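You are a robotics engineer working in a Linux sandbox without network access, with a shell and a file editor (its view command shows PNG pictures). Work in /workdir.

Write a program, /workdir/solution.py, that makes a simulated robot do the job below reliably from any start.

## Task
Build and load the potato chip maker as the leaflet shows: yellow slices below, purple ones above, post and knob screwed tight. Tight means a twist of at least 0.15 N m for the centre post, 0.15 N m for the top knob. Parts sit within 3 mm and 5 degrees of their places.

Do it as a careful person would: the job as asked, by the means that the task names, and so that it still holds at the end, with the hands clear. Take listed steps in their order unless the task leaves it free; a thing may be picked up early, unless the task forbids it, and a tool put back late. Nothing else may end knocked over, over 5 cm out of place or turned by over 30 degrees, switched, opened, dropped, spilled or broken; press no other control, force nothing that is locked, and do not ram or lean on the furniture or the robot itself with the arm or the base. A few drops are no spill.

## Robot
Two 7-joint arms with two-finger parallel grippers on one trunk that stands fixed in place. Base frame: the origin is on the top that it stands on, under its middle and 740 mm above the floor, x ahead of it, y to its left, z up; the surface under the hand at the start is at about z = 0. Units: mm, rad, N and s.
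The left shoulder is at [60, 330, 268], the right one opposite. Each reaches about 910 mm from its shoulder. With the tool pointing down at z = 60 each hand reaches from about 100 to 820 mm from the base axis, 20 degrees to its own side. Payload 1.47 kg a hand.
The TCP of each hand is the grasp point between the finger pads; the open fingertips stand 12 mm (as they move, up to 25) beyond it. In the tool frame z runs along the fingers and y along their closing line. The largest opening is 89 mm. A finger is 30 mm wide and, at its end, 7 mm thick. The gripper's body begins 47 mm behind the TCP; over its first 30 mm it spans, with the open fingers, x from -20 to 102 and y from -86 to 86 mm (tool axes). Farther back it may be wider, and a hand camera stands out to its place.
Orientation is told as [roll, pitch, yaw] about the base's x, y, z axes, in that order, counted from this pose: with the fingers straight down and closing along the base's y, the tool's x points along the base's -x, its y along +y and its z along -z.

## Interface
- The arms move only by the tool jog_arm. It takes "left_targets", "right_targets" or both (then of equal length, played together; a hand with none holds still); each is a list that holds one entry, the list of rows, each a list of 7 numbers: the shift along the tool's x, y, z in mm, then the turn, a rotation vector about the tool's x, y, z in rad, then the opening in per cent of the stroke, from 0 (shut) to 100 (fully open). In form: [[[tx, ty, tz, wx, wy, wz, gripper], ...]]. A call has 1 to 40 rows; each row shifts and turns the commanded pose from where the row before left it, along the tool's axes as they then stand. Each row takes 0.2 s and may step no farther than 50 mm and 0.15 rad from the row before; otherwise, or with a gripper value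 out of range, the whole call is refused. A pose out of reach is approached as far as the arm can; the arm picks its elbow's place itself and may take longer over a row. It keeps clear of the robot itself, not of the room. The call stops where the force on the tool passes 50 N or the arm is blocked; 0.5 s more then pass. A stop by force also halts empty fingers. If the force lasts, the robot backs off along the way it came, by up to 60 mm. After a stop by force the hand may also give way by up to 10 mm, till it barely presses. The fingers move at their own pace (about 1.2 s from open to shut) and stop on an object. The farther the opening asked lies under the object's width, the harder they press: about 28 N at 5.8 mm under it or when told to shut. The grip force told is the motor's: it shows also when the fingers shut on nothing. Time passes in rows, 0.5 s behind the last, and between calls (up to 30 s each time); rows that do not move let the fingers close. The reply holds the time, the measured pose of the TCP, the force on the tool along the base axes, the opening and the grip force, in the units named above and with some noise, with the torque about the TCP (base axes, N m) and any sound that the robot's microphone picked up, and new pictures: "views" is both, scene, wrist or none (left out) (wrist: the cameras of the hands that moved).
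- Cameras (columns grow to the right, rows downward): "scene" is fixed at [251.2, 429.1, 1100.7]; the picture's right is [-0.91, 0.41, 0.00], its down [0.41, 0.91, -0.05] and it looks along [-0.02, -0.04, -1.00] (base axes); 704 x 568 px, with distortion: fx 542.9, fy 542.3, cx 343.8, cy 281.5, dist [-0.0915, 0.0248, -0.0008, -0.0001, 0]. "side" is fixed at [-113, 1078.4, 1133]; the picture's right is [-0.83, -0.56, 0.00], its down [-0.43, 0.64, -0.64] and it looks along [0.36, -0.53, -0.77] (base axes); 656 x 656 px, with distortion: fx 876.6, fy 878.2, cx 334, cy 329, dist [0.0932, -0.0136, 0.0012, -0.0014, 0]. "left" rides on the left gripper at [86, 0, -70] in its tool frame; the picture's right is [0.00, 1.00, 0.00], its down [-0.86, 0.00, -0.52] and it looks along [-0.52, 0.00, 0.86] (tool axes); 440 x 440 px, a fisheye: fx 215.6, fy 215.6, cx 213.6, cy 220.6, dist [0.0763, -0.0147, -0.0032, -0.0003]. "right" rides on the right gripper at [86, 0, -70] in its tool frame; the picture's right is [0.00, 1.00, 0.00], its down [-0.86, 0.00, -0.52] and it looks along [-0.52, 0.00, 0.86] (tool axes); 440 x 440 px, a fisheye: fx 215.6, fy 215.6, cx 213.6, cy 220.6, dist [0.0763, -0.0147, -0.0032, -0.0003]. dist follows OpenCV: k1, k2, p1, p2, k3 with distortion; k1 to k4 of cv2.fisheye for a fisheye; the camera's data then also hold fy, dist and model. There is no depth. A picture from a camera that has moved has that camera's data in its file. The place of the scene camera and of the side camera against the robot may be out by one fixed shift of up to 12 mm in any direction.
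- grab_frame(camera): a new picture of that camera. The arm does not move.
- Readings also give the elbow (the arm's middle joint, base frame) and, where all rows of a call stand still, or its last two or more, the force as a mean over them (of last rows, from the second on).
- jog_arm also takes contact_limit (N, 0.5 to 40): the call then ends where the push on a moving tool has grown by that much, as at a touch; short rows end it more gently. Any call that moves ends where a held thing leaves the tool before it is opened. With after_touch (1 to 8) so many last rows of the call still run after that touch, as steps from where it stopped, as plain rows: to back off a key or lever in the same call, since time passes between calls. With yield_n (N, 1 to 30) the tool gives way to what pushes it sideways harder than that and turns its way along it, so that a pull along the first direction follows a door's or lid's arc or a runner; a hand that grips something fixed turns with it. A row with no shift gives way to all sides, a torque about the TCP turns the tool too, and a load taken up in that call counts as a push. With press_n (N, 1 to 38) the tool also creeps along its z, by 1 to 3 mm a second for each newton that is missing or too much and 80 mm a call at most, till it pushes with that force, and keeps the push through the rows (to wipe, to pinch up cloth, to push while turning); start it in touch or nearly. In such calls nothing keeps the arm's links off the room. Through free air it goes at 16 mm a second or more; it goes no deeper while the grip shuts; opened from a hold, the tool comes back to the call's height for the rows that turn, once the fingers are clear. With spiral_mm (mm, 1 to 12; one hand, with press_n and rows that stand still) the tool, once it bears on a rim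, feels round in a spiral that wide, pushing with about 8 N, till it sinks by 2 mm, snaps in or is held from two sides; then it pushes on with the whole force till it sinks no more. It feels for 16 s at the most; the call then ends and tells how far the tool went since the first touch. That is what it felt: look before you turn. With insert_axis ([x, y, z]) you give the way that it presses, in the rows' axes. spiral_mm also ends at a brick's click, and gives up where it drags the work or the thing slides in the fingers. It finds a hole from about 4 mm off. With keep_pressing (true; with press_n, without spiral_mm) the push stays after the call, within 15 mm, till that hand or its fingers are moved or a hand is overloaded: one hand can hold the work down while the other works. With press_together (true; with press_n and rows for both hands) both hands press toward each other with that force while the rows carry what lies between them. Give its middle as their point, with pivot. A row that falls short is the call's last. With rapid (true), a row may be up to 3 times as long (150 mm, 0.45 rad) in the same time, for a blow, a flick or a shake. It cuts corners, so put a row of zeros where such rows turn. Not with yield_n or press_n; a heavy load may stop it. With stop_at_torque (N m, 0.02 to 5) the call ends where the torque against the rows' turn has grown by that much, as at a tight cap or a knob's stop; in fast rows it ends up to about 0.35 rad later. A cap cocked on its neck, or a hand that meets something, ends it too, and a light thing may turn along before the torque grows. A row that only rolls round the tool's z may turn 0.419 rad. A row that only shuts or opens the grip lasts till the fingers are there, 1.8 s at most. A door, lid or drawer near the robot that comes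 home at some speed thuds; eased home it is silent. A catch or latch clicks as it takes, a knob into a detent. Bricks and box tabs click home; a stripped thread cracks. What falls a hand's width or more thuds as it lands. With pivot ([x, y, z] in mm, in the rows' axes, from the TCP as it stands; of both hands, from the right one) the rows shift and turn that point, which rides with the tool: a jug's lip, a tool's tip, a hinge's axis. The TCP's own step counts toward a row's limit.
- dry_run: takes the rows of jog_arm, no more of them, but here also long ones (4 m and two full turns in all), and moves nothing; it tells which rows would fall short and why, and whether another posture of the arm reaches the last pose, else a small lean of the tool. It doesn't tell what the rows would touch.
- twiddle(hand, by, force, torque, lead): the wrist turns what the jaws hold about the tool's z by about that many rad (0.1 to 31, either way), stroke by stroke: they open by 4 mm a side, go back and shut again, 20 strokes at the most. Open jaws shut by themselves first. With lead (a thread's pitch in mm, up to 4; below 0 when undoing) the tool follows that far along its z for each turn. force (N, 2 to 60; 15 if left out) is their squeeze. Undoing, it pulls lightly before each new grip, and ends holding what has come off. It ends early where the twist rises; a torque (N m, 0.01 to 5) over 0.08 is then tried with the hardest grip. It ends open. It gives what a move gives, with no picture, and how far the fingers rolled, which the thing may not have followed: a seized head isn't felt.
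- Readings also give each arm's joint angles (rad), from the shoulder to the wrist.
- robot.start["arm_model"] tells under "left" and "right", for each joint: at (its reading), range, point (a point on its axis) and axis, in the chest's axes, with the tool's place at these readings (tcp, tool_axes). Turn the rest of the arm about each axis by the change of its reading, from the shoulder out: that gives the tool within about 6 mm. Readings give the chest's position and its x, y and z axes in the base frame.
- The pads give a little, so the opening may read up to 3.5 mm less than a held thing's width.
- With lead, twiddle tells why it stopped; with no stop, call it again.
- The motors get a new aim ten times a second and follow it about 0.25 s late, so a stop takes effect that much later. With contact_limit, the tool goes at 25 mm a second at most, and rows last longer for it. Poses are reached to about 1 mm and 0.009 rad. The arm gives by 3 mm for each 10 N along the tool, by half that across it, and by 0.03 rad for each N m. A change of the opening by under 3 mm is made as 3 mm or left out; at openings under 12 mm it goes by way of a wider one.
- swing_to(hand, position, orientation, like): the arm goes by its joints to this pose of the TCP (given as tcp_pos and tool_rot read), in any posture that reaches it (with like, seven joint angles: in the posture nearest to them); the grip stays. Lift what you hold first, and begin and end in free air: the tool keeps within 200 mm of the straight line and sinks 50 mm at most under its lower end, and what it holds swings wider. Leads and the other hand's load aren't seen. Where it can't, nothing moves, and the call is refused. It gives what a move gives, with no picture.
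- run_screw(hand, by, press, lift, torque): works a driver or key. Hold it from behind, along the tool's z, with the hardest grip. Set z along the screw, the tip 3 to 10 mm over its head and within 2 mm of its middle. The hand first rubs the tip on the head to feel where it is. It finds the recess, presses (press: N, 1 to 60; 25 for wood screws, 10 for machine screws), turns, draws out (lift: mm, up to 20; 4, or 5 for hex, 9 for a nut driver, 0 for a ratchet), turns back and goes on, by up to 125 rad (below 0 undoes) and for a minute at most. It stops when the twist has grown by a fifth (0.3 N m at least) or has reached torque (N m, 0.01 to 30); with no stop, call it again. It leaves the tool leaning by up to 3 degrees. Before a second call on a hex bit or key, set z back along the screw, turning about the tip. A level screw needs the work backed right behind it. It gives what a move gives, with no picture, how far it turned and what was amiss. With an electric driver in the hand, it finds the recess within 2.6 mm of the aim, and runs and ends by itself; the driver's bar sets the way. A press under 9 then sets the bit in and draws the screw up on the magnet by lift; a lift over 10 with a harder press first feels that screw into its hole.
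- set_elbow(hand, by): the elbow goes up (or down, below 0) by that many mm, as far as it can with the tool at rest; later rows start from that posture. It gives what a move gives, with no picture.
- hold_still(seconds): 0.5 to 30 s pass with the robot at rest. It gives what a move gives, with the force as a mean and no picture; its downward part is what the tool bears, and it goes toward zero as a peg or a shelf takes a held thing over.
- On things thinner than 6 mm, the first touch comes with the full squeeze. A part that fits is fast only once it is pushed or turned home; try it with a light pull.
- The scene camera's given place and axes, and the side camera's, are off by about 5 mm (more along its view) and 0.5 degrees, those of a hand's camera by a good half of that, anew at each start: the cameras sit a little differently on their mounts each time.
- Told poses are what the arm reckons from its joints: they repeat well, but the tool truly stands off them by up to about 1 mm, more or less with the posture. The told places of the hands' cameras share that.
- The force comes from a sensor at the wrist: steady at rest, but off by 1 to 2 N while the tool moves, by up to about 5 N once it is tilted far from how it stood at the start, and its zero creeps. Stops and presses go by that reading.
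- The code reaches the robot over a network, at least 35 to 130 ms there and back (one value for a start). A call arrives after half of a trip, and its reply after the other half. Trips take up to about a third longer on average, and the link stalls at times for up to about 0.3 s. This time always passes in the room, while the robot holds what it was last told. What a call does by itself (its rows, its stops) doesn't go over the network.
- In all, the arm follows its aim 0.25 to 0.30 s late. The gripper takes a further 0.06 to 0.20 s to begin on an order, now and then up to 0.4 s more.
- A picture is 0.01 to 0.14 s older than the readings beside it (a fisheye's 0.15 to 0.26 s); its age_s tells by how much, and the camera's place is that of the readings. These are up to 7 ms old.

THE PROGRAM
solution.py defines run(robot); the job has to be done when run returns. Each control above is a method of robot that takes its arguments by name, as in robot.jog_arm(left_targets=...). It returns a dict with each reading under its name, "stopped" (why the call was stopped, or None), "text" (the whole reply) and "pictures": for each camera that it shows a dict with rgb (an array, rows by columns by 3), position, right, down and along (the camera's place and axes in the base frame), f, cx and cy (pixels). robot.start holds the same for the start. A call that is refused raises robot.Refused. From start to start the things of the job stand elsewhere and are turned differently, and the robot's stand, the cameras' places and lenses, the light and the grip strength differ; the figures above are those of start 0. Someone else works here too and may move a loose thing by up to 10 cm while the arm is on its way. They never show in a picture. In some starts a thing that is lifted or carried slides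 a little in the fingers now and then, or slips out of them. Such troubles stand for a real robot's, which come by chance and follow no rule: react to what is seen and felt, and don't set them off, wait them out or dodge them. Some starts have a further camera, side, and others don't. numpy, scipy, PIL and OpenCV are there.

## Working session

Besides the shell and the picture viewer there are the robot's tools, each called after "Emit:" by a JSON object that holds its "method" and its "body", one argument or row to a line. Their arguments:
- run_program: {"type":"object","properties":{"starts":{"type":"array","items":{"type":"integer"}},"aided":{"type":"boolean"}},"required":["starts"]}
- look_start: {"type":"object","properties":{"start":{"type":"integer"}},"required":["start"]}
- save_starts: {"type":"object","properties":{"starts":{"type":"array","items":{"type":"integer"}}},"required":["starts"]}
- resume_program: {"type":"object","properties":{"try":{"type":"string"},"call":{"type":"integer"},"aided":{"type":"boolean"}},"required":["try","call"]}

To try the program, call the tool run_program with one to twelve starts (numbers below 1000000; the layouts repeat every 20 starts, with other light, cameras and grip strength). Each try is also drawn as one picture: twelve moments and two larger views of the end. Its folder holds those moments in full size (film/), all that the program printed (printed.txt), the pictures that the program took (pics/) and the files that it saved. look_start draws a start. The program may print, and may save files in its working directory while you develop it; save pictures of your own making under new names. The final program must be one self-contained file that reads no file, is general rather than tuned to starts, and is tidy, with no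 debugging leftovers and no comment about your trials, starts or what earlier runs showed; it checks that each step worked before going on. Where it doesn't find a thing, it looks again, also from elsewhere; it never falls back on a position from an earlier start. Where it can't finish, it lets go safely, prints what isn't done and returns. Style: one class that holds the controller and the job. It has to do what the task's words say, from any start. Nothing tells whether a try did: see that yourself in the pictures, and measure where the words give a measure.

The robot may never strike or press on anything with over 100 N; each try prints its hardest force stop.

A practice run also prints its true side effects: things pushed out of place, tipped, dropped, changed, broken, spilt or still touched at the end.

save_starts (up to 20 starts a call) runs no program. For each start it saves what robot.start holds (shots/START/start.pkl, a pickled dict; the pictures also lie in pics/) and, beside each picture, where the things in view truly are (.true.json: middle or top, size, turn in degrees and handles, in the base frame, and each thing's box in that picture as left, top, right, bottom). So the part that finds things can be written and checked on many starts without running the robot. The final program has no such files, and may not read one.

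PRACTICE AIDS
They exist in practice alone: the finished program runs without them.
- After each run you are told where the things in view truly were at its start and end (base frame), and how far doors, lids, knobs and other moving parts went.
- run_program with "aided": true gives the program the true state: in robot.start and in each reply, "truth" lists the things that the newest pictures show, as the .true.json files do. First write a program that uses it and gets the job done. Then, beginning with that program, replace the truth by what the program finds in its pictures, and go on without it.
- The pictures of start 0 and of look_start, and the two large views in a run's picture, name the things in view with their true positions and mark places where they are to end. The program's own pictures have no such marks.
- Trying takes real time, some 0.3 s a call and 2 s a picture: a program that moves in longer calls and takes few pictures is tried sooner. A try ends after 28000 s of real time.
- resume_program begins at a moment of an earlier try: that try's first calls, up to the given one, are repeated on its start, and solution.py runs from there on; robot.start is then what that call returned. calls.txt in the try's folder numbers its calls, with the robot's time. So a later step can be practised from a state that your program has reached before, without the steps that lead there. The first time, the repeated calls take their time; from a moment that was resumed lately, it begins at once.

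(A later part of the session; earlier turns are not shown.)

```bash
cd /workdir; sed -n 1,520p solution.py
```

```text
"""Builds and loads the potato chip maker in the order of its leaflet.

Ring onto the dish's stud, six yellow slices, centre post, second ring, knob, six
purple slices. Things are located by fitting their outlines to the hand cameras'
pictures, and each camera is calibrated on the fingers that it sees. A pose is a
pair (position, rotation matrix) in the base frame. Units: mm, rad, N and N m.
"""
import itertools
from collections import Counter, namedtuple
from contextlib import suppress
from functools import partial
from types import SimpleNamespace

import cv2
import numpy as np
from scipy.spatial.transform import Rotation

# The parts. Heights count from a part's foot; a slice's pose is that of its middle.
DISH_R, DISH_RIM, DISH_FLOOR = 95.0, 19.7, 10.0
STUD_R, STUD_H = 4.0, 31.0
RING_R, PLATE_H, HUB_R, HUB_H, BORE_R = 76.0, 3.0, 15.0, 18.0, 4.5
SLOT_AT, SLOT_H, DRAIN_AT, DRAIN_R = 50.0, 16.0, 55.0, 3.8
POST_R, POST_H, KNOB_R, KNOB_H = 13.3, 58.0, 13.8, 27.0
SLICE_R, SLICE_T = 22.0, 3.0
RACK_HALF, RACK_H, RACK_SLICE_Z = (78.7, 133.0), 18.5, 28.0
COLOURS = ("yellow", "purple")
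SIXTH = np.pi / 3

# The robot.
HANDS = ("left", "right")
OTHER = {"left": "right", "right": "left"}
SHOULDER = {"left": np.array([60.0, 330.0, 268.0]), "right": np.array([60.0, -330.0, 268.0])}
STROKE, FINGER_HALF = 88.8, 15.0
PADS = np.array([0.0, 0.0, 15.0])
CAMERA = np.array([100.0, 0.0, -70.0])
PALM = [(x, y, -60) for x in (-20, 40, 102) for y in (-86, 0, 86)]
UP = np.array([0.0, 0.0, 1.0])
DOWN = np.diag([-1.0, 1.0, -1.0])


def name_of(kind):
    return kind + " slice" * (kind in COLOURS)


# ---------------------------------------------------------------- geometry

def wrap(angle, period=2 * np.pi):
    return (angle + period / 2) % period - period / 2


def heading(angle):
    return np.stack([np.cos(angle), np.sin(angle), np.zeros_like(angle)], -1)


def bearing(vector):
    return float(np.arctan2(vector[1], vector[0]))


def flat(vector):
    """The level length of a vector."""
    return float(np.hypot(vector[0], vector[1]))


def unit(vector):
    return vector / np.linalg.norm(vector, axis=-1, keepdims=True)


def at_height(point, z):
    return np.array([point[0], point[1], z], float)


def turned(rotvec):
    return Rotation.from_rotvec(rotvec).as_matrix()


def turn_between(first, second):
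    """The rotation vector, in the first one's axes, that leads to the second."""
    return Rotation.from_matrix(first.T @ second).as_rotvec()


def slant(axis):
    """The angle between a direction and the vertical."""
    return float(np.arctan2(flat(axis), axis[2]))


def compose(first, second):
    return first[0] + first[1] @ second[0], first[1] @ second[1]


def invert(pose):
    return -pose[1].T @ pose[0], pose[1].T


def apply(pose, points):
    return pose[0] + np.asarray(points, float) @ pose[1].T


def raised(pose, by):
    return pose[0] + by * UP, pose[1]


def backed(pose, by):
    """A tool pose drawn back along its fingers."""
    return pose[0] - by * pose[1][:, 2], pose[1]


def upright(point, yaw=0.0):
    return np.asarray(point, float), turned(yaw * UP)


def spun(pose, by):
    """A pose turned about its own z."""
    return pose[0], pose[1] @ turned(by * UP)


def tool_axes(yaw, lean=0.0):
    """Fingers down with the camera looking along yaw; lean raises the camera's side."""
    return Rotation.from_euler("ZY", [yaw, lean]).as_matrix() @ DOWN


def closing_along(across, lean=0.0):
    """Fingers as nearly down as goes when they close along a direction, then leant."""
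    ahead = unit(np.cross(UP, across))
    return np.array([ahead, across, np.cross(ahead, across)]).T @ turned([0, lean, 0])


def tip_length(width):
    """How far the fingertips stand beyond the TCP at this opening."""
    return float(np.sqrt(54.7 ** 2 - (35 - (STROKE - width) / 2) ** 2) - 29.4)


def joint_angles(model, chest, poses):
    """An arm's elbow-up joint angles for tool poses; NaN for those out of its reach."""
    at, axes, points = (np.array(model[key], float) for key in ("at", "axis", "point"))
    targets, rotations = (np.array(column) for column in zip(*poses))
    out = targets - chest - points[0]
    azimuth = np.arctan2(out[:, 1], out[:, 0])
    roll = wrap(np.arctan2(rotations[:, 1, 0], rotations[:, 0, 0]) - azimuth)
    angles = np.tile([0, 0, 0, 2.2, 0, 0.9, 0], (len(poses), 1))
    angles[:, 0], angles[:, 6] = azimuth * axes[0, 2], -roll * axes[0, 2]
    for _ in range(40):
        frame, origin, lines = np.tile(np.eye(3), (len(poses), 1, 1)), np.tile(chest, (len(poses), 1)), []
        for joint in range(7):
            axis, point = frame @ axes[joint], frame @ points[joint] + origin
            frame = turned(axis * (angles[:, [joint]] - at[joint])) @ frame
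            origin = point - frame @ points[joint]
            lines.append((axis * (joint != 2), point))
        tcp = frame @ np.array(model["tcp"]) + origin
        turns = Rotation.from_matrix(rotations @ np.array(model["tool_axes"]) @ frame.swapaxes(1, 2)).as_rotvec()
        miss = np.hstack([(targets - tcp) / 200, turns])
        slopes = np.stack([np.hstack([np.cross(axis, tcp - point) / 200, axis]) for axis, point in lines], 1)
        steps = np.linalg.solve(slopes @ slopes.swapaxes(1, 2) + 0.003 * np.eye(7), slopes @ miss[..., None])[..., 0]
        angles += steps / np.maximum(1, np.abs(steps).max(1, keepdims=True) / 0.25)
    return np.where(np.abs(miss).max(1, keepdims=True) < 0.005, angles, np.nan)


# ---------------------------------------------------------------- cameras

def told_pose(picture):
    axes = np.array([picture["right"], picture["down"], picture["along"]], float).T
    return np.array(picture["position"], float), Rotation.from_matrix(axes).as_matrix()


def make_view(picture, pose):
    """A picture with its camera's pose and, per pixel, how much of each tint it has."""
    rgb = cv2.GaussianBlur(np.asarray(picture["rgb"], np.float32), (0, 0), 0.7)
    r, g, b = np.moveaxis(rgb, 2, 0)
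    total = r + g + b + 30
    tints = {"blue": np.minimum((b - r) / total, 0.08),
             "teal": (g - r - np.maximum(b - g, 0)) / total,
             "purple": (np.minimum(r, b) - g) / total,
             "yellow": (np.minimum(r, g) - b) / total,
             "dark": -0.2 * np.log(total)}
    green = (2 * g - r - b) / total  # wood is yellowish too, but less green than a slice
    tints["lemon"] = np.minimum(tints["yellow"], 1.4 * (green - np.median(green[total > total.mean()])))
    view = SimpleNamespace(
        rgb=rgb, tints=tints, pose=pose, fisheye=picture.get("model") == "fisheye",
        focal=np.array([picture["f"], picture.get("fy", picture["f"])], float),
        centre=np.array([picture["cx"], picture["cy"]], float),
        dist=np.append(picture.get("dist", []), np.zeros(5))[:5],
        free=np.zeros(total.shape, np.uint8))
    view.free[3:-3, 3:-3] = 1
    if view.fisheye:
        rows, columns = np.indices(total.shape)
        view.free[np.hypot(columns - view.centre[0], rows - view.centre[1]) > 1.14 * view.focal[0]] = 0
    return view


def project(view, points):
    local = (np.asarray(points, float) - view.pose[0]) @ view.pose[1]
    k = view.dist
    if view.fisheye:
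        radius = np.hypot(local[..., 0], local[..., 1]) + 1e-9
        angle = np.arctan2(radius, local[..., 2])
        square = np.minimum(angle, 1.5) ** 2
        scale = angle * (1 + square * (k[0] + square * (k[1] + square * (k[2] + square * k[3])))) / radius
    else:
        depth = np.maximum(local[..., 2], 1.0)
        square = np.minimum((local[..., 0] ** 2 + local[..., 1] ** 2) / depth ** 2, 1.5)
        scale = (1 + square * (k[0] + square * (k[1] + square * k[4]))) / depth
    return local[..., :2] * scale[..., None] * view.focal + view.centre


def sample(image, pixels):
    """The image's values at a table of pixel positions; zero outside it."""
    pixels = np.ascontiguousarray(pixels, np.float32)
    return cv2.remap(image, pixels, None, cv2.INTER_LINEAR)


def in_sight(view, points):
    return sample(view.free, project(view, points)[None])[0] > 0


def tinted(view, tint):
    """How surely each pixel has a tint, from 0 to 1."""
    return np.clip(view.tints[tint] / 0.05 - 0.5, 0, 1) * view.free


def paint(view, mask, points, value):
    """Fills the picture of a convex body into a mask."""
    pixels = np.clip(project(view, points), -2000, 2000)
    hull = cv2.convexHull(np.round(pixels * 8).astype(np.int32))
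    cv2.fillConvexPoly(mask, hull, value, shift=3)


def hide_hand(view, tool, width):
    """Marks the pixels that the camera's own gripper covers."""
    inner, tip = width / 2, tip_length(width) - 1
    finger = [(x, inner + y, z) for x in (-16, 16) for y in (-0.7, 8.5) for z in (tip, -50)]
    knuckle = [(x, inner + y, z) for x in (-13, 13) for y in (0, 16) for z in (tip - 14, -50)]
    links = [(x, y, z) for x in (-19, 19)
             for y, z in ((inner, tip - 36), (inner + 20, tip - 34), (inner + 62, -45), (max(inner - 12, 0), -55))]
    for side in (1, -1):
        for body in (finger, knuckle, links):
            paint(view, view.free, apply(tool, np.array(body) * [1, side, 1]), 0)
    for y in range(-90, 90, 15):
        paint(view, view.free, apply(tool, [(38, y + dy, z) for dy in (0, 15) for z in (-50, -80)]), 0)


def level_map(view, centre, half, step):
    """A level grid of points round a centre, and where the picture shows them."""
    ticks = np.arange(-half, half + step / 2, step)
    points = centre + np.stack([*np.meshgrid(ticks, ticks), np.zeros((len(ticks),) * 2)], -1)
    return points, project(view, points)


# ---------------------------------------------------------------- outlines
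# An outline is a list of curves (points, tangents, tint) in the thing's own frame, as
# seen from an eye. The inside lies left of the tangent and has more of the tint.

def circle(centre, radius, count):
    angles = np.arange(count) * 2 * np.pi / count
    return np.asarray(centre, float) + radius * heading(angles), heading(angles + np.pi / 2)


def line(start, end, count):
    along = np.subtract(end, start) / np.linalg.norm(np.subtract(end, start))
    return np.linspace(start, end, count), np.tile(along, (count, 1))


def cylinder(radius, low, high):
    return np.vstack([circle([0, 0, z], radius, 48)[0] for z in (low, high)])


def sheet(half_x, half_y, z):
    """Points all over a level rectangle."""
    ticks = [np.linspace(-half, half, int(half / 1.5)) for half in (half_x, half_y)]
    return np.array([(x, y, z) for x, y in itertools.product(*ticks)])


def swollen(body, by):
    return np.vstack([body + by * step for step in (*np.eye(3), *-np.eye(3))])


def silhouette(body, eye, spacing=1.5):
    """The rim of a convex body, given by its corners."""
    ahead = body.mean(0) - eye
    across = np.cross(ahead, np.eye(3)[np.argmin(np.abs(ahead))])
    basis = np.array([across, np.cross(across, ahead), ahead])
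    local = (body - eye) @ (basis / np.linalg.norm(basis, axis=1, keepdims=True)).T
    order = cv2.convexHull((1000 * local[:, :2] / local[:, 2:]).astype(np.float32), returnPoints=False)[:, 0]
    corners = body[np.append(order, order[0])]
    sides = np.diff(corners, axis=0)
    lengths = np.linalg.norm(sides, axis=1)
    ends = np.cumsum(lengths)
    marks = np.arange(spacing / 2, ends[-1], spacing)
    index = np.searchsorted(ends, marks)
    tangents = sides[index] / lengths[index, None]
    return corners[index + 1] - tangents * (ends[index] - marks)[:, None], tangents


def facing(curve, eye):
    """For a level curve: how far its outer side faces the eye, from -1 to 1."""
    sight = eye - curve[0]
    return (np.cross(curve[1], UP) * sight).sum(1) / np.linalg.norm(sight, axis=1)


def part_of(curve, keep, tint=None):
    return curve[0][keep], curve[1][keep], tint


RACK_BODY = np.array([[x * RACK_HALF[0], y * RACK_HALF[1], z]
                      for z in (0, RACK_H) for x, y in ((1, 1), (-1, 1), (-1, -1), (1, -1))])
RACK_SLOTS = [upright([x, 44.0 * (k - 2.5), RACK_SLICE_Z]) for x in (-40, 40) for k in range(6)]
RING_SLOTS = [upright(SLOT_AT * heading(k * SIXTH) + (PLATE_H + SLICE_R) * UP, k * SIXTH) for k in range(6)]


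def placed(outline, pose):
    """The outline of a thing that has a pose within another's frame."""
    return lambda eye: [(apply(pose, points), tangents @ pose[1].T, tint)
                        for points, tangents, tint in outline(apply(invert(pose), eye))]


def finger_outline(_eye):
    inner = STROKE / 2
    edges = [line([15, inner + 3, 10], [15, inner + 6, 10], 6),
             line([15, inner + 7.45, 8], [15, inner + 7.45, -2], 10),
             line([-10, inner, 10.25], [10, inner, 10.25], 14),
             line([-14.4, inner, -18], [-14.4, inner, 5], 14)]
    mirror = np.array([1, -1, 1])
    return [(p, -t, "dark") for p, t in edges] + [(p * mirror, t * mirror, "dark") for p, t in edges]


def dish_outline(eye, covers=()):
    """The dish's rim, without what ring-wide things hide at the heights in covers."""
    rim = circle([0, 0, DISH_RIM], DISH_R + 0.15, 160)
    keep = np.ones(160, bool)
    for z in covers:
        crossing = rim[0] + (eye - rim[0]) * (z - DISH_RIM) / (eye[2] - DISH_RIM)
        keep &= np.hypot(crossing[:, 0], crossing[:, 1]) > RING_R + 3
    return [part_of(rim, keep, "blue")]


def slit_outline(eye, top):
    """The dark mouth of an empty slot, if the eye looks into it."""
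    sides = (1, -1) if abs(eye[1]) < 0.45 * (eye[2] - top) else ()
    return [(*line([17 * side, 1.9 * side, top], [-17 * side, 1.9 * side, top], 12), "dark") for side in sides]


def spokes_outline(eye, filled=(), colour=None):
    """What shows how a ring is turned: its drain holes, its empty slots and its slices."""
    curves = []
    for k, slot in enumerate(RING_SLOTS):
        drain = circle(DRAIN_AT * heading((k + 0.5) * SIXTH) + PLATE_H * UP, DRAIN_R, 14)
        curves.append(part_of(drain, facing(drain, eye) > -0.15))
        curves += placed(slotted_outline(colour) if k in filled else partial(slit_outline, top=-12.5), slot)(eye)
    return curves


def ring_outline(eye, filled=(), colour=None, hub=True):
    rim = circle([0, 0, PLATE_H], RING_R, 150)
    curves = [part_of(rim, facing(rim, eye) < 0.15),
              part_of((rim[0] - PLATE_H * UP, rim[1]), facing(rim, eye) >= 0.15)]
    return curves + [(*circle([0, 0, HUB_H], HUB_R, 40), None)] * hub + spokes_outline(eye, filled, colour)


def rack_outline(eye, stock=()):
    """The rack's rim and, where its stock is known, its slices and empty slots."""
    curves = [(*silhouette(RACK_BODY, eye, 5.0), "blue")]
    for k, slot in enumerate(RACK_SLOTS if stock else []):
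        curves += placed(slotted_outline(stock[k]) if k in stock else partial(slit_outline, top=-10.0), slot)(eye)
    return curves


SLICE_BODY = cylinder(SLICE_R, -SLICE_T / 2, SLICE_T / 2)[:, [0, 2, 1]]
SOLIDS = {"post": ("teal", [cylinder(POST_R, 0.4, POST_H - 0.4), cylinder(STUD_R, POST_H, POST_H + STUD_H - 1.5)]),
          "knob": ("teal", [cylinder(KNOB_R, 0.4, KNOB_H - 0.4)]),
          "yellow": ("lemon", [SLICE_BODY]),
          "purple": ("purple", [SLICE_BODY])}


def solid_outline(kind):
    tint, bodies = SOLIDS[kind]

    def outline(eye):
        rims = [silhouette(body, eye) for body in bodies]
        sights = [(points - eye) / np.linalg.norm(points - eye, axis=1, keepdims=True) for points, _ in rims]
        keeps = [np.abs((sight * tangents).sum(1)) < 0.96 for sight, (_, tangents) in zip(sights, rims)]
        for sight, keep in zip(sights[1:], keeps[1:]):
            keep &= (sight @ np.cross(sights[0], rims[0][1]).T).max(1) > 0.004
        return [part_of(rim, keep, tint) for rim, keep in zip(rims, keeps)]

    return outline


def slotted_outline(colour):
    """The part of a slice that stands out of its slot."""
    def outline(eye):
        rim = silhouette(SLICE_BODY, eye, 2.5)
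        return [part_of(rim, rim[0][:, 2] > -6, colour)]

    return outline


# ---------------------------------------------------------------- fitting

def nearest_edges(view, pixels, normals, tint, reach):
    """How far along each normal the likeliest edge lies, and whether there is one."""
    steps = np.arange(-reach - 2, reach + 2.1, 0.5)
    probes = pixels[:, None] + steps[None, :, None] * normals[:, None]
    colours = sample(view.rgb, probes)
    slope = np.linalg.norm(colours[:, 4:-2] - colours[:, 2:-4], axis=2)
    worth = np.sqrt(slope / (colours[:, 3:-3].sum(2) + 60))
    if tint:
        amount = sample(view.tints[tint], probes)
        drop = amount[:, :-6] - amount[:, 6:]
        worth *= np.clip(drop / np.maximum(0.8 * drop.max(1, keepdims=True), 0.06), 0, 1)
    worth *= sample(view.free, probes)[:, 3:-3]
    before, here, after = slope[:, :-2], slope[:, 1:-1], slope[:, 2:]
    worth = worth[:, 1:-1] * (here >= before) * (here > after)
    steps = steps[4:-4]
    best = np.arange(len(pixels)), np.argmax(worth * np.exp(-0.5 * (steps / reach) ** 2), 1)
    bend = np.minimum(before[best] - 2 * here[best] + after[best], -1e-6)
    return steps[best[1]] + 0.25 * (before[best] - after[best]) / bend, worth[best] > 0.1


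def match_edges(view, outline, pose, reach):
    """The outline's points in sight, each with its normal and the edge found for it."""
    matches, total = [], 0
    for points, tangents, tint in outline(apply(invert(pose), view.pose[0])):
        total += len(points)
        if len(points) == 0 or not (seen := in_sight(view, apply(pose, points))).any():
            continue
        pixels = project(view, apply(pose, points[seen]))
        along = project(view, apply(pose, points[seen] + 0.01 * tangents[seen])) - pixels
        normals = along[:, ::-1] * [-1, 1] / (np.linalg.norm(along, axis=1, keepdims=True) + 1e-12)
        offsets, found = nearest_edges(view, pixels, normals, tint, reach)
        matches.append((points[seen], normals, pixels + (offsets * found)[:, None] * normals, found))
    return [np.concatenate(column) for column in zip(*matches)], total


def fit(views, outline, pose, spread, reaches=(6, 4, 2.5, 2)):
    """Moves a pose until its outline lies on the pictures' edges.

    spread is how unsure the pose is, along and about its own axes. The result holds
    the pose, the share of the outline in sight, and the share of that which matches.
    """
    spread = np.asarray(spread, float)
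    change = np.zeros(6)

    def moved(by):
        return compose(pose, (by[:3] * spread[:3], turned(by[3:] * spread[3:])))

    def misses(by):
        return np.concatenate([((project(view, apply(moved(by), points)) - edges) * normals).sum(1)
                               for view, points, normals, edges, _ in matches])

    for reach in reaches:
        results = [match_edges(view, outline, moved(change), reach) for view in views]
        matches = [(view, *match) for view, (match, _) in zip(views, results) if match]
        if not matches:
            return SimpleNamespace(pose=pose, seen=0.0, match=0.0)
        found = np.concatenate([match[-1] for match in matches])
        miss = misses(change)
        slopes = np.stack([(misses(change + nudge) - miss) / 1e-3 for nudge in 1e-3 * np.eye(6)], 1)
        for softness in (1.0, 0.5, 0.3, 0.25):
            weighted = slopes.T * found / (1 + (miss / (softness * reach)) ** 2)
            change = change - np.linalg.solve(weighted @ slopes + 2 * np.eye(6), weighted @ miss + 2 * change)
            miss = misses(change)
    return SimpleNamespace(pose=moved(change), seen=len(found) / sum(total for _, total in results),
                           match=float(np.mean(found & (np.abs(miss) < 1.0))))


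def fit_fingers(view, tool):
    """Where the open fingers truly stand in a hand camera's picture."""
    points, tangents = (np.vstack(column) for column in list(zip(*finger_outline(None)))[:2])
    along = project(view, apply(tool, points + 0.01 * tangents)) - project(view, apply(tool, points))
    normals = along[:, ::-1] * [-1, 1] / np.linalg.norm(along, axis=1, keepdims=True)
    shifts = np.mgrid[-9:10, -9:10, -20:21:2].reshape(3, -1).T @ view.pose[1].T
    pixels = project(view, apply(tool, points) + shifts[:, None])
    contrast = sample(view.tints["dark"], pixels - 2 * normals) - sample(view.tints["dark"], pixels + 2 * normals)
    shift = shifts[np.argmax(np.minimum(contrast, 0.15).sum(1))]
    return fit([view], finger_outline, (tool[0] + shift, tool[1]), [5, 5, 5, 0.008, 0.008, 0.008], (3, 2, 2))


def best(fits):
    return max(fits, key=lambda one: one.match)


def best_first(fits, seen, match):
    """The good enough fits in the order of their merit, one for each place."""
    fits = sorted((one for one in fits if one.seen > seen and one.match > match),
                  key=lambda one: -one.match - 0.1 * one.seen)
    return [one for k, one in enumerate(fits) if all(flat(one.pose[0] - other.pose[0]) > 25 for other in fits[:k])]


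def peaks(score, points, count, apart):
    """The points with the highest scores that lie some cells apart."""
    score, found = score.copy(), []
    for _ in range(count):
        row, column = np.unravel_index(np.argmax(score), score.shape)
        found.append(points[row, column])
        cv2.circle(score, (int(column), int(row)), apart, -1e9, -1)
    return found


def circle_votes(view, image, centre, half, step, radius, soft):
    """How well a level circle fits the image's edges at each place round a centre."""
    points, pixels = level_map(view, centre, half + RING_R + 20, step)
    top = cv2.GaussianBlur(sample(image, pixels), (0, 0), 0.9)
    slope = cv2.Sobel(top, -1, 1, 0) + 1j * cv2.Sobel(top, -1, 0, 1)
    slope *= cv2.erode(sample(view.free, pixels), np.ones((5, 5)))
    field = slope ** 2 / (np.abs(slope) ** 2 + soft ** 2)
    size = int(radius / step) + 3
    y, x = np.mgrid[-size:size + 1, -size:size + 1]
    kernel = np.exp(-0.5 * ((np.hypot(x, y) - radius / step) / 0.8) ** 2 + 2j * np.arctan2(y, x))
    kernel /= np.abs(kernel).sum()
    votes = sum(cv2.filter2D(part(field).astype(np.float32), -1, part(kernel).astype(np.float32),
                             borderType=cv2.BORDER_CONSTANT) for part in (np.real, np.imag))
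    return np.where(np.abs(points - centre).max(2) <= half, votes, -1).astype(np.float32), points


def find_dish(view, outline, near, half):
    votes, points = circle_votes(view, view.tints["blue"], at_height(near, DISH_RIM), half, 3.0, DISH_R, 0.15)
    fits = [fit([view], outline, upright(at_height(point, 0)), [9, 9, 1, 0, 0, 0], (8, 4, 2.5, 2))
            for point in peaks(votes, points, 3, 4)]
    return best_first(fits, 0.25, 0.5)


def slot_bearing(view, foot):
```

```bash
cd /workdir; sed -n 520,1020p solution.py
```

```text
def slot_bearing(view, foot):
    """The direction of a level ring's slots, from the edges that run outward."""
    angles = np.radians(np.arange(360.0))
    pixels = project(view, foot + (SLOT_H - 3) * UP + np.arange(32, 69, 2.0)[:, None, None] * heading(angles))
    dark = sample(view.tints["dark"], pixels)
    free = cv2.erode(sample(view.free, pixels), np.ones((1, 5)))
    edges = np.minimum(np.abs(np.roll(dark, 1, 1) - np.roll(dark, -1, 1)), 0.04) * free
    profile = edges.reshape(-1, 60).sum(0) / (free.reshape(-1, 60).sum(0) + 1e-6)
    return float(np.angle((profile * np.exp(6j * angles[:60])).sum()) / 6)


def find_rings(views, near, half, tilt=0.0):
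    """The rings with their foot about as high as near, level within about tilt; the best match first."""
    votes = 0
    for radius, height, weight in ((RING_R, PLATE_H - 1, 1.0), (HUB_R, HUB_H, 0.6), (BORE_R, HUB_H, 0.3)):
        more, points = circle_votes(views[0], views[0].tints["dark"], near + height * UP, half, 2.0, radius, 0.04)
        votes = votes + weight * more
    rings, spread = [], [4, 4, 1 + 40 * tilt, tilt, tilt, 0.06]
    for point in peaks(votes, points, 6, 3):
        foot = at_height(point, near[2])
        yaw = slot_bearing(views[0], foot)
        reaches = (10, 8, 6, 4, 3, 2) if tilt else (4, 3, 2, 2)
        rings.append(best(fit(views, ring_outline, upright(foot, yaw + off), spread, reaches)
                          for off in (-0.06, 0, 0.06)))
    return best_first(rings, 0.4, 0.66)


def fit_ring(view, pose, spread, hub=True, **slices):
    """Fits a ring that is about at a pose, however it has turned on its axis."""
    whole, spokes = partial(ring_outline, hub=hub, **slices), partial(spokes_outline, **slices)
    pose = fit([view], whole, pose, spread, (8, 5, 3, 2)).pose
    turns = [fit([view], spokes, spun(pose, turn), [0, 0, 0, 0, 0, 0.05], (3, 2))
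             for turn in wrap(np.arange(15) * SIXTH / 15, SIXTH)]
    if best(turns).match > turns[0].match + 0.12:
        pose = best(turns).pose
    return fit([view], whole, pose, spread, (3, 2, 2))


def find_standing(view, kind, near, half):
    """The post or the knob, standing with its foot about as high as near."""
    radius, height = (POST_R, POST_H) if kind == "post" else (KNOB_R, KNOB_H)
    teal, score = tinted(view, "teal"), 0
    for z in np.linspace(0, height, 4):
        points, pixels = level_map(view, near + z * UP, half, 2.0)
        score = score + cv2.GaussianBlur(sample(teal, pixels), (0, 0), radius / 4) / 4
    if score.max() < 0.4:
        return []
    fits = [fit([view], solid_outline(kind), upright(at_height(point, near[2])), [6, 6, 0.3, 0, 0, 0], (8, 4, 2.5, 2))
            for point in peaks(score, points, 3, 30)]
    return best_first(fits, 0.5, 0.8)


def overlap(view, mask, body):
    """The area that a body's picture shares with a mask, and the area of both together close by."""
    inside = np.zeros_like(view.free)
    paint(view, inside, body, 1)
    inside *= view.free
    return np.array([(inside * mask).sum(), (np.maximum(inside, mask) * cv2.dilate(inside, np.ones((11, 11)))).sum()])


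def find_fallen(views, kind, near, half):
    """A slice, post or knob in any pose, from views of it from several sides."""
    tint, bodies = SOLIDS[kind]
    masks = [tinted(view, tint) for view in views]
    blobs = [np.sqrt(cv2.GaussianBlur(mask, (0, 0), 6)) for mask in masks]
    scores, levels = [], []
    for z in range(2, 135, 4):
        maps = [level_map(view, at_height(near, z), half, 3.0) for view in views]
        scores.append(np.mean([sample(blob, pixels) for blob, (_, pixels) in zip(blobs, maps)], 0))
        levels.append(maps[0][0])
    points = np.take_along_axis(np.array(levels), np.argmax(scores, 0)[None, ..., None], 0)[0]
    if kind in ("post", "knob"):
        spread, attitudes = [6, 6, 6, 0.2, 0.2, 0], [(0, 0)] + [(yaw, 90) for yaw in range(0, 360, 15)]
    else:
        spread = [6, 6, 6, 0.3, 0, 0.3]
        attitudes = [(0, 90)] + [(yaw, tip) for tip in (62, 35, 10) for yaw in range(tip, 360 + tip, 45)]
    outline, fits = solid_outline(kind), []
    for point in peaks(np.max(scores, 0), points, 5, 8):
        starts = [(point - axes @ bodies[0].mean(0), axes)
                  for axes in Rotation.from_euler("ZX", attitudes, degrees=True).as_matrix()]
        rough = best(fit(views, outline, start, spread, (8, 5, 3)) for start in starts)
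        one = fit(views, outline, rough.pose, spread, (4, 3, 2))
        shared, joint = sum(overlap(view, mask, apply(one.pose, bodies[0])) for view, mask in zip(views, masks))
        one.match = (one.match + 2 * shared / (joint + 1)) / 3
        fits.append(one)
    fits = best_first(fits, 0.3, 0.43)
    if kind == "knob":
        for one in fits:
            flipped = compose(one.pose, (KNOB_H * UP, DOWN))
            one.pose = max(one.pose, flipped, key=lambda pose: sum(bore_shown(view, pose) for view in views))
    return fits


def bore_shown(view, foot):
    """Above zero if an end of the knob shows a bore, below zero if it is plain, zero if it is hidden."""
    if unit(apply(invert(foot), view.pose[0]))[2] > -0.2 or not in_sight(view, [foot[0]])[0]:
        return 0.0
    inner, outer = sample(view.tints["dark"], project(view, apply(foot, [circle(0, r, 12)[0] for r in (2, 9)])))
    return float(inner.mean() - np.median(outer)) - 0.03


def find_rack(view, near, half):
    step, orders = 5.0, ((1, 0), (0, 1))
    points, pixels = level_map(view, at_height(near, RACK_H), half + 160, step)
    free = cv2.erode(sample(view.free, pixels).astype(np.float32), np.ones((5, 5)))
    top = cv2.GaussianBlur(sample(np.minimum(view.tints["blue"], 0.03), pixels), (0, 0), 1.0)
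    slopes = [np.clip(cv2.Sobel(top, -1, *order), -0.3, 0.3) * free for order in orders]
    guesses = []
    for yaw in np.radians(np.arange(0, 180, 4.0)):
        shape, corners = np.zeros((71, 71), np.float32), apply(upright([0, 0, 0], yaw), RACK_BODY[:4])[:, :2]
        cv2.fillConvexPoly(shape, np.round((corners / step + 35) * 8).astype(np.int32), 1, shift=3)
        score = sum(cv2.filter2D(slope, -1, cv2.Sobel(shape, -1, *order), borderType=cv2.BORDER_CONSTANT)
                    for slope, order in zip(slopes, orders))
        score[np.abs(points - near)[..., :2].max(2) > half] = 0
        guesses.append((float(score.max()), upright(at_height(peaks(score, points, 1, 1)[0], 0), yaw)))
    guesses.sort(key=lambda guess: -guess[0])
    fits = [fit([view], rack_outline, pose, [8, 8, 1, 0, 0, 0.06], (9, 5, 3, 2)) for _, pose in guesses[:3]]
    return best_first(fits, 0.5, 0.7)


def held_middle(view, tool, middle, colour):
    """Where the middle of a slice is that shows edge-on between the fingers, and may have slid down."""
    sights = middle - np.arange(-1.5, 12, 0.25)[:, None] * UP - view.pose[0]
    half = np.arcsin(SLICE_R / np.linalg.norm(sights, axis=1))
    score = 0
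    for side, tint in ((1, colour), (-1, "dark")):
        rays = [Rotation.from_rotvec(np.outer(side * (half + out), tool[1][:, 1])).apply(sights)
                for out in (-0.006, 0.006)]
        inside, outside = sample(view.tints[tint], project(view, view.pose[0] + np.array(rays)))
        score = score + inside - outside
    return view.pose[0] + sights[np.argmax(score)]


def slices_in(view, rack):
    """The colours of the slices that seem to stand in the rack, by their slots' numbers."""
    ground = project(view, apply(rack, line([0, -110, RACK_H], [0, 110, RACK_H], 23)[0]))[None]
    spots = np.array([[[x, y, z] for x in (-10, -5, 0, 5, 10) for z in (-2, 3, 8)] for y in (-2, -1, 0, 1, 2)])
    stock = {}
    for k, slot in enumerate(RACK_SLOTS):
        pixels = project(view, apply(compose(rack, slot), spots))
        more = {tint: np.median(sample(view.tints[tint], pixels), 1).max() - np.median(sample(view.tints[tint], ground))
                for tint in COLOURS}
        if max(more.values()) > 0.03 and sample(view.free, pixels).mean() > 0.5:
            stock[k] = max(more, key=more.get)
    return stock


def slice_lean(view, slot, colour):
    """How far the slice in a ring's slot leans, seen edge-on; None if there is none."""
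    leans = np.radians(np.arange(-11, 11.1, 0.5))
    arc = np.radians(np.arange(-35, 16, 5))
    crest = SLICE_R * np.stack([np.sin(arc), 0 * arc, np.cos(arc)], 1)
    points = crest + np.multiply.outer(np.outer(leans, crest[:, 2] + 19), [0, 1, 0])
    at = {y: sample(view.tints[colour], project(view, apply(slot, points + [0, y, 0]))) for y in (0, -4, 4, -9, 9)}
    score = np.median(at[0] - np.maximum.reduce([np.minimum(at[-4], at[4]), at[-9], at[9]]), 1)
    strong = leans[score > 0.6 * score.max()]
    return float(strong.min() + strong.max()) / 2 if score.max() > 0.035 else None


# ---------------------------------------------------------------- the job

RING_Z = (DISH_FLOOR, DISH_FLOOR + HUB_H + POST_H)
SEAT_Z = {"post": RING_Z[0] + HUB_H, "knob": RING_Z[1] + HUB_H}
PITCH = {"post": 3.0, "knob": 1.25}
THREAD = {"post": 9.0, "knob": 7.5}
TIGHT = 0.22
KNOB_DRAG = 0.05  # how far the knob takes the upper ring along as it is tightened

TRAVEL_Z = 200.0
MEETING = np.array([380.0, 180.0, 310.0])
HOME = {"left": (np.array([270.0, 330.0, 250.0]), tool_axes(-np.pi / 2)),
        "right": (np.array([440.0, -330.0, 270.0]), tool_axes(np.pi / 2))}
TUCKED = {hand: (np.array([270.0, SHOULDER[hand][1], 280.0]), HOME[hand][1]) for hand in HANDS}
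LOOKOUTS = np.arange(-480.0, 481, 160)  # along the worktop, from the dish
ALL_ROUND = np.arange(12) * SIXTH / 2
NUDGES = [np.zeros(3), *(1.3 * heading(np.array([0, 3, 1, 4, 2, 5]) * SIXTH)), *(2.5 * heading(ALL_ROUND[1::2]))]

# How things are held from above. The fingertips go beyond the height "at" of the thing,
# where there is room for that; leans (degrees) are tried where an upright tool cannot reach.
Grip = namedtuple("Grip", "width opening at beyond room hover turns leans")
LEANS = (0, -7, 7, -14, 14, -20, 20)
SLICE_GRIP = Grip(SLICE_T, 18.0, 0.0, -4.0, 7.0, 45.0, (0, np.pi), (0, -10, 10, -20, 20, 30, 40))
GRIPS = {"ring": Grip(2 * HUB_R, 34.5, 13.0, 5.0, 7.5, 50.0, ALL_ROUND[1::2], LEANS),
         "post": Grip(2 * POST_R, 46.0, 45.0, 12.0, 12.0, 80.0, ALL_ROUND, LEANS),
         "knob": Grip(2 * KNOB_R, 44.0, 15.0, 11.0, 11.0, 50.0, ALL_ROUND, LEANS),
         "yellow": SLICE_GRIP, "purple": SLICE_GRIP}


def grasps(kind, pose, leans=None):
    """The tool poses in which the fingers hold a thing by its top."""
    grip, found = GRIPS[kind], []
    for lean in np.radians(leans or grip.leans):
        beyond = min(grip.beyond, (grip.room - FINGER_HALF * abs(np.sin(lean))) / np.cos(lean))
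        for turn in grip.turns:
            axes = tool_axes(turn, lean)
            found.append(compose(pose, (grip.at * UP + (beyond - tip_length(grip.width)) * axes[:, 2], axes)))
    return found


def fallen_grasps(kind, pose):
    """Ways to pick up a fallen thing: its pose with z to its free side, the tool's pose, the width gripped."""
    def posed(across, free):
        return pose[0], np.array([across, np.cross(free, across), free]).T

    found, leans = [], (0, -0.25, 0.25)
    if kind not in COLOURS:
        spot, width = apply(pose, {"post": 12.0, "knob": -5.0}[kind] * UP), GRIPS[kind].width
        across = unit(np.cross(UP, pose[1][:, 2]))
        thing = posed(np.cross(across, pose[1][:, 2]), pose[1][:, 2])
        return [(thing, backed((spot, closing_along(across, lean)), tip_length(width) - 4), width) for lean in leans]
    normal = pose[1][:, 1]
    if abs(normal[2]) < 0.6:
        level = unit(np.cross(normal, UP))
        thing = posed(level, np.cross(level, normal))
        found += [(thing, tool, SLICE_T) for tool in grasps(kind, thing)]
    elif abs(normal[2]) > 0.94:  # it lies flat, where only level fingertips catch its rim
        normal, leans = UP, (0,)
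    for yaw in bearing(normal) + np.arange(24) * SIXTH / 4:
        across = unit(np.cross(normal, np.cross(heading(yaw), normal)) + 1e-6 * UP)
        for axes in (closing_along(across, lean) for lean in leans if abs(across[2]) < 0.2):
            free = np.cross(across, normal)
            thing = posed(across, free * np.copysign(1, free @ axes @ [-0.2, 0, 1]))
            tools = [compose((pose[0], axes), upright([x, 0, -tip_length(2 * SLICE_R)])) for x in (0, -5, 5, -9, 9)]
            found += [(thing, tool, 2 * SLICE_R) for tool in tools]
    return found


def in_the_way(tool, opening, points):
    """How many of some points the gripper would meet on its way to a pose."""
    x, y, z = apply(invert(tool), points).T
    behind, aside = tip_length(opening) - z, np.abs(y) - opening / 2
    thickness = np.interp(behind, [12, 14, 34, 60], [8, 16, 20, 62])
    fingers = (np.abs(x) < FINGER_HALF + 1) & (behind > 0) & (aside > -3) & (aside < thickness)
    return np.count_nonzero(fingers | (z < -45) & (np.abs(x - 41) < 66) & (np.abs(y) < 90))


class ChipMaker:
    """The controller of both arms, and the job. A step that does not work raises RuntimeError."""

    def __init__(self, robot):
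        self.robot = robot
        self.state = robot.start
        self.opening = {hand: STROKE for hand in HANDS}
        self.mount = {}                 # each hand camera's pose on its tool
        self.barred = {hand: [] for hand in HANDS}  # the postures that a swing did not get to
        self.parked = set()
        self.held = None
        self.known = {}                 # the poses of the things that were seen
        self.lost = {}                  # where things went missing
        self.spent = []                 # the grasps that have not got hold of a fallen thing
        self.stock = {}                 # the colours in the rack's slots
        self.rings = []                 # how the rings on the dish are turned
        self.filled = [set(), set()]    # the filled slots of the lower and the upper ring
        self.gaps = {}                  # how far the post and the knob have still to go on their threads
        self.failures = Counter()       # those of the present step, by the number of slices in place

    @property
    def tries(self):
        """How often the present step has failed at the point where it now is."""
        return self.failures[sum(map(len, self.filled))]

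    # ------------------------------------------------------------ moving

    def tool(self, hand):
        turn = Rotation.from_euler("xyz", self.state[hand + "_tool_rot"]).as_matrix()
        return np.array(self.state[hand + "_tcp_pos"], float), turn @ DOWN

    def width(self, hand):
        return float(self.state[hand + "_width"])

    def jog(self, hand, steps, views="none", **options):
        """Plays rows of six numbers; tells why they were stopped, if they were."""
        rows = [[*map(float, step), min(100.0, 100 * float(self.opening[hand]) / STROKE)] for step in steps]
        for first in range(0, len(rows), 40):
            self.state = self.robot.jog_arm(**{hand + "_targets": [rows[first:first + 40]]}, views=views, **options)
            if self.state["stopped"]:
                break
        self.check_hold()
        return self.state["stopped"]

    def steps(self, hand, pose, stride):
        """The rows that lead straight to a pose."""
        position, axes = self.tool(hand)
        shift, turn = pose[0] - position, turn_between(axes, pose[1])
        count = int(max(np.linalg.norm(shift) / stride, np.linalg.norm(turn) / 0.145)) + 1
        return [[*shift @ axes @ turned(turn * k / count) / count, *turn / count] for k in range(count)]

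    def move(self, hand, pose, stride=45.0):
        """Moves straight through free air."""
        if stopped := self.jog(hand, self.steps(hand, pose, stride)):
            raise RuntimeError(stopped)
        if np.linalg.norm(self.tool(hand)[0] - pose[0]) > 12:
            raise RuntimeError(f"the {hand} arm fell short")

    def settle(self, hand, pose):
        """Goes to a pose, and again while the pads stand off it, above all sideways."""
        for _ in range(4):
            here = self.tool(hand)
            miss = (apply(here, PADS) - apply(pose, PADS)) @ pose[1] / [0.5, 0.4, 1.0]
            if np.linalg.norm(miss) < 1 and np.linalg.norm(turn_between(here[1], pose[1])) < 0.012:
                return
            self.move(hand, pose, 20.0)

    def feel(self, hand, pose, force, stride=4.0):
        """Goes gently to a pose; tells how far above it the tool came to rest."""
        self.jog(hand, self.steps(hand, pose, stride), contact_limit=force)
        return float(self.tool(hand)[0][2] - pose[0][2])

    def lower(self, hand, pose, force, stride):
        """Like feel, but goes on straight down as long as a touch proves to be a mere graze."""
        left = self.feel(hand, pose, force, stride)
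        sunk = np.inf
        while left > 2 and sunk > 1:
            sunk = left - self.feel(hand, (at_height(self.tool(hand)[0], pose[0][2]), pose[1]), force, 1.0)
            left -= sunk
        return left

    def rise(self, hand, by):
        self.move(hand, raised(self.tool(hand), by), 15.0)

    def set_fingers(self, hand, opening):
        self.opening[hand] = opening
        self.jog(hand, np.zeros((2, 6)))

    def postures(self, hand, poses):
        return joint_angles(self.robot.start["arm_model"][hand], np.array(self.state["chest position"], float), poses)

    def swing(self, hand, pose):
        """Goes by the joints, so that the arm arrives with its elbow up."""
        posture = self.postures(hand, [pose])[0]
        if np.isnan(posture).any():
            raise RuntimeError(f"the {hand} arm cannot reach")
        try:
            self.state = self.robot.swing_to(hand=hand, position=pose[0].tolist(), like=posture.tolist(),
                                             orientation=Rotation.from_matrix(pose[1] @ DOWN).as_euler("xyz").tolist())
            trouble = self.state["stopped"]
        except self.robot.Refused as refusal:
            trouble = str(refusal)
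        self.check_hold()
        if trouble:
            self.barred[hand].append(posture)
            raise RuntimeError(trouble)

    def travel(self, hand, goal):
        """Lifts, swings across above everything on the worktop, and lowers."""
        start = self.tool(hand)
        if flat(goal[0] - start[0]) > 15 or np.linalg.norm(turn_between(start[1], goal[1])) > 0.2:
            if start[0][2] < TRAVEL_Z - 5:
                self.move(hand, (at_height(start[0], TRAVEL_Z), start[1]))
            self.swing(hand, (at_height(goal[0], max(goal[0][2], TRAVEL_Z)), goal[1]))
        if np.linalg.norm(goal[0] - self.tool(hand)[0]) > 3:
            self.move(hand, goal)

    def park(self, hand):
        """Draws an arm back from under the shelf, and lifts it out of the other one's way."""
        if hand not in self.parked:
            self.travel(hand, HOME[hand])
            self.swing(hand, TUCKED[hand])
            self.parked.add(hand)
            self.swing(hand, raised(TUCKED[hand], 250))

    def unpark(self, hand):
        if hand in self.parked:
            self.swing(hand, TUCKED[hand])
            self.swing(hand, HOME[hand])
            self.parked.discard(hand)

    def go(self, hand, goal):
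        """Takes a hand to a pose, with the other arm out of the way."""
        self.park(OTHER[hand])
        self.unpark(hand)
        self.travel(hand, goal)

    def elbow_room(self, hand, postures):
        """How far the elbow stays from the wall, which is beside the right shoulder if the work is far to the left."""
        if hand == "left":
            return np.full(len(postures), np.inf)
        wall = 150 + (max(240 - self.known["dish"][0][1], 0) if "dish" in self.known else 0)
        turn, behind = postures[:, 0], -298 * np.sin(postures[:, 1] + 0.18)
        return wall - 45 - 85 * np.cos(turn) - behind * np.sin(turn)

    def strain(self, hand, poses):
        """How awkward each tool pose is for an arm; infinite where it is out of reach or has no room."""
        def clearance(points, arm):
            return np.array([min(map(flat, apply(pose, points) - SHOULDER[arm])) for pose in poses])

        above = [(at_height(position, max(position[2], TRAVEL_Z)), axes) for position, axes in poses]
        low, high = np.split(self.postures(hand, [*poses, *above]), 2)
        lean = np.array([slant(-axes[:, 2]) for _, axes in poses])
        own, other, room = clearance(PALM, hand), clearance([PADS, CAMERA], OTHER[hand]), self.elbow_room(hand, high)
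        excess = [5 * (low[:, 3] - 3.0), 2 * (1.3 - high[:, 3]), (85 - own) / 5, (280 - other) / 50, (30 - room) / 10]
        excess += [12 * (np.abs(high - posture).max(1) < 0.3) for posture in self.barred[hand]]
        limits = [other > 150, room > 10, low[:, 3] < 3.11, high[:, 3] > 0.8, low[:, 5] > 0.2, np.abs(low[:, 6]) < 2.85]
        return np.where(np.all(limits, 0), 6 * lean + 0.2 * low[:, 6] ** 2 + np.maximum(excess, 0).sum(0), np.inf)

    def easiest(self, poses, hands=HANDS, extra=lambda hand: 0):
        """The hand, and the number of the tool pose, with the least strain and extra cost."""
        costs = np.array([self.strain(hand, poses) + extra(hand) for hand in hands])
        if not np.isfinite(costs.min()):
            raise RuntimeError("the place is out of reach")
        which, index = np.unravel_index(np.argmin(costs), costs.shape)
        return hands[which], index

    # ------------------------------------------------------------ seeing

    def picture(self, hand):
        self.jog(hand, np.zeros((1, 6)), views="wrist")
        return self.state["pictures"][hand]

    def calibrate(self, hand):
        """Finds from the open fingers where the camera sits on the hand."""
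        if self.tries:
            self.travel(hand, (HOME[hand][0], tool_axes(np.pi / 2 - self.tries * np.pi / 5)))
        picture = self.picture(hand)
        told = told_pose(picture)
        fingers = fit_fingers(make_view(picture, told), self.tool(hand))
        if fingers.match < 0.85 - 0.1 * self.tries:
            raise RuntimeError(f"the {hand} camera does not show its fingers well")
        self.mount[hand] = compose(invert(fingers.pose), told)

    def look(self, hand):
        picture, tool = self.picture(hand), self.tool(hand)
        view = make_view(picture, compose(tool, self.mount[hand]))
        hide_hand(view, tool, self.width(hand))
        return view

    def overlook(self, point, ahead, hands=HANDS):
        """A view from a point, or from so far ahead of it; at 75 the camera is straight above it."""
        poses = [(point + ahead * heading(yaw), tool_axes(yaw)) for yaw in ALL_ROUND + 0.2 * self.tries]
        hand, index = self.easiest(poses, hands, lambda one: 0.7 * (one in self.parked))
        self.opening[hand] = STROKE
        self.go(hand, poses[index])
        return self.look(hand)

    def outline(self, kind):
        if kind == "rack":
            return partial(rack_outline, stock=self.stock)
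        if kind == "dish":
            return partial(dish_outline, covers=RING_Z[1:len(self.rings)])
        return ring_outline if kind == "ring" else solid_outline(kind)

    def detect(self, view, kind, near, half):
        """The things of a kind that stand on their own in a square round a point."""
        if kind == "dish":
            return find_dish(view, self.outline(kind), near, half)
        if kind == "rack":
            return find_rack(view, near, half)
        near = at_height(near, 3.0)
        fits = find_rings([view], near, half) if kind == "ring" else find_standing(view, kind, near, half)
        return [one for one in fits if "dish" in self.known and flat(one.pose[0] - self.known["dish"][0]) > DISH_R]

    def search(self, kind):
        """Looks over the worktop, from one place after another, until the thing is seen."""
        middle = 140 if kind == "dish" else self.place("dish")[0][1]
        first = middle + {"dish": 0, "rack": 300}.get(kind, -450)
        for y in sorted(middle + LOOKOUTS + 15 * self.tries, key=lambda y: abs(y - first)):
            lookouts = [(np.array([340.0, y, 240.0]), tool_axes(yaw)) for yaw in (np.pi, np.pi / 2, -np.pi / 2)]
            try:
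                hand, index = self.easiest(lookouts, (self.held.hand,) if self.held else HANDS,
                                           lambda one: np.array([0, 3, 3]) + (one in self.parked))
            except RuntimeError:
                continue
            if not self.held:
                self.opening[hand] = STROKE
            self.go(hand, lookouts[index])
            view = self.look(hand)
            for other in ("dish", "rack", "ring", "post", "knob"):
                if other not in self.known and (fits := self.detect(view, other, np.array([330.0, y, 0]), 340)):
                    self.known[other] = fits[0].pose
            if kind in self.known:
                return
        self.lost[kind] = np.array([330.0, first, 0])
        raise RuntimeError(f"the {kind} is nowhere to be seen")

    def place(self, kind):
            self.search(kind)
        return self.known[kind]

    def confirm(self, views, kind):
        """Refines a thing's pose; tells whether it still stands where it was thought to."""
        before = self.known.pop(kind)
        if kind in ("dish", "rack"):
            before = at_height(before[0], 0), before[1]
        spread = {"dish": [0.3, 0, 0, 0], "rack": [0.7, 0, 0, 0.03], "ring": [2, 0.004, 0.004, 0.04]}
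        seen = fit(views, self.outline(kind), before, [4, 4, *spread.get(kind, [2, 0, 0, 0])], (8, 5, 3, 2))
        if seen.seen < 0.2 or seen.match < (0.5 if kind == "rack" else 0.6):
            fits = self.detect(views[-1], kind, before[0], 130)
            if not fits:
                raise RuntimeError(f"the {kind} is not where it was")
            seen = min(fits, key=lambda one: flat(one.pose[0] - before[0]))
            if kind == "rack" and seen.pose[1][:, 0] @ before[1][:, 0] < 0:
                seen.pose = spun(seen.pose, np.pi)
        self.known[kind] = seen.pose
        return flat(seen.pose[0] - before[0]) < 8 and np.linalg.norm(turn_between(before[1], seen.pose[1])) < 0.1

    def on_axis(self, height, yaw=0.0):
        """An upright pose on the dish's axis."""
        return upright(at_height(self.place("dish")[0], height), yaw)

    def slot(self, tier, k):
```

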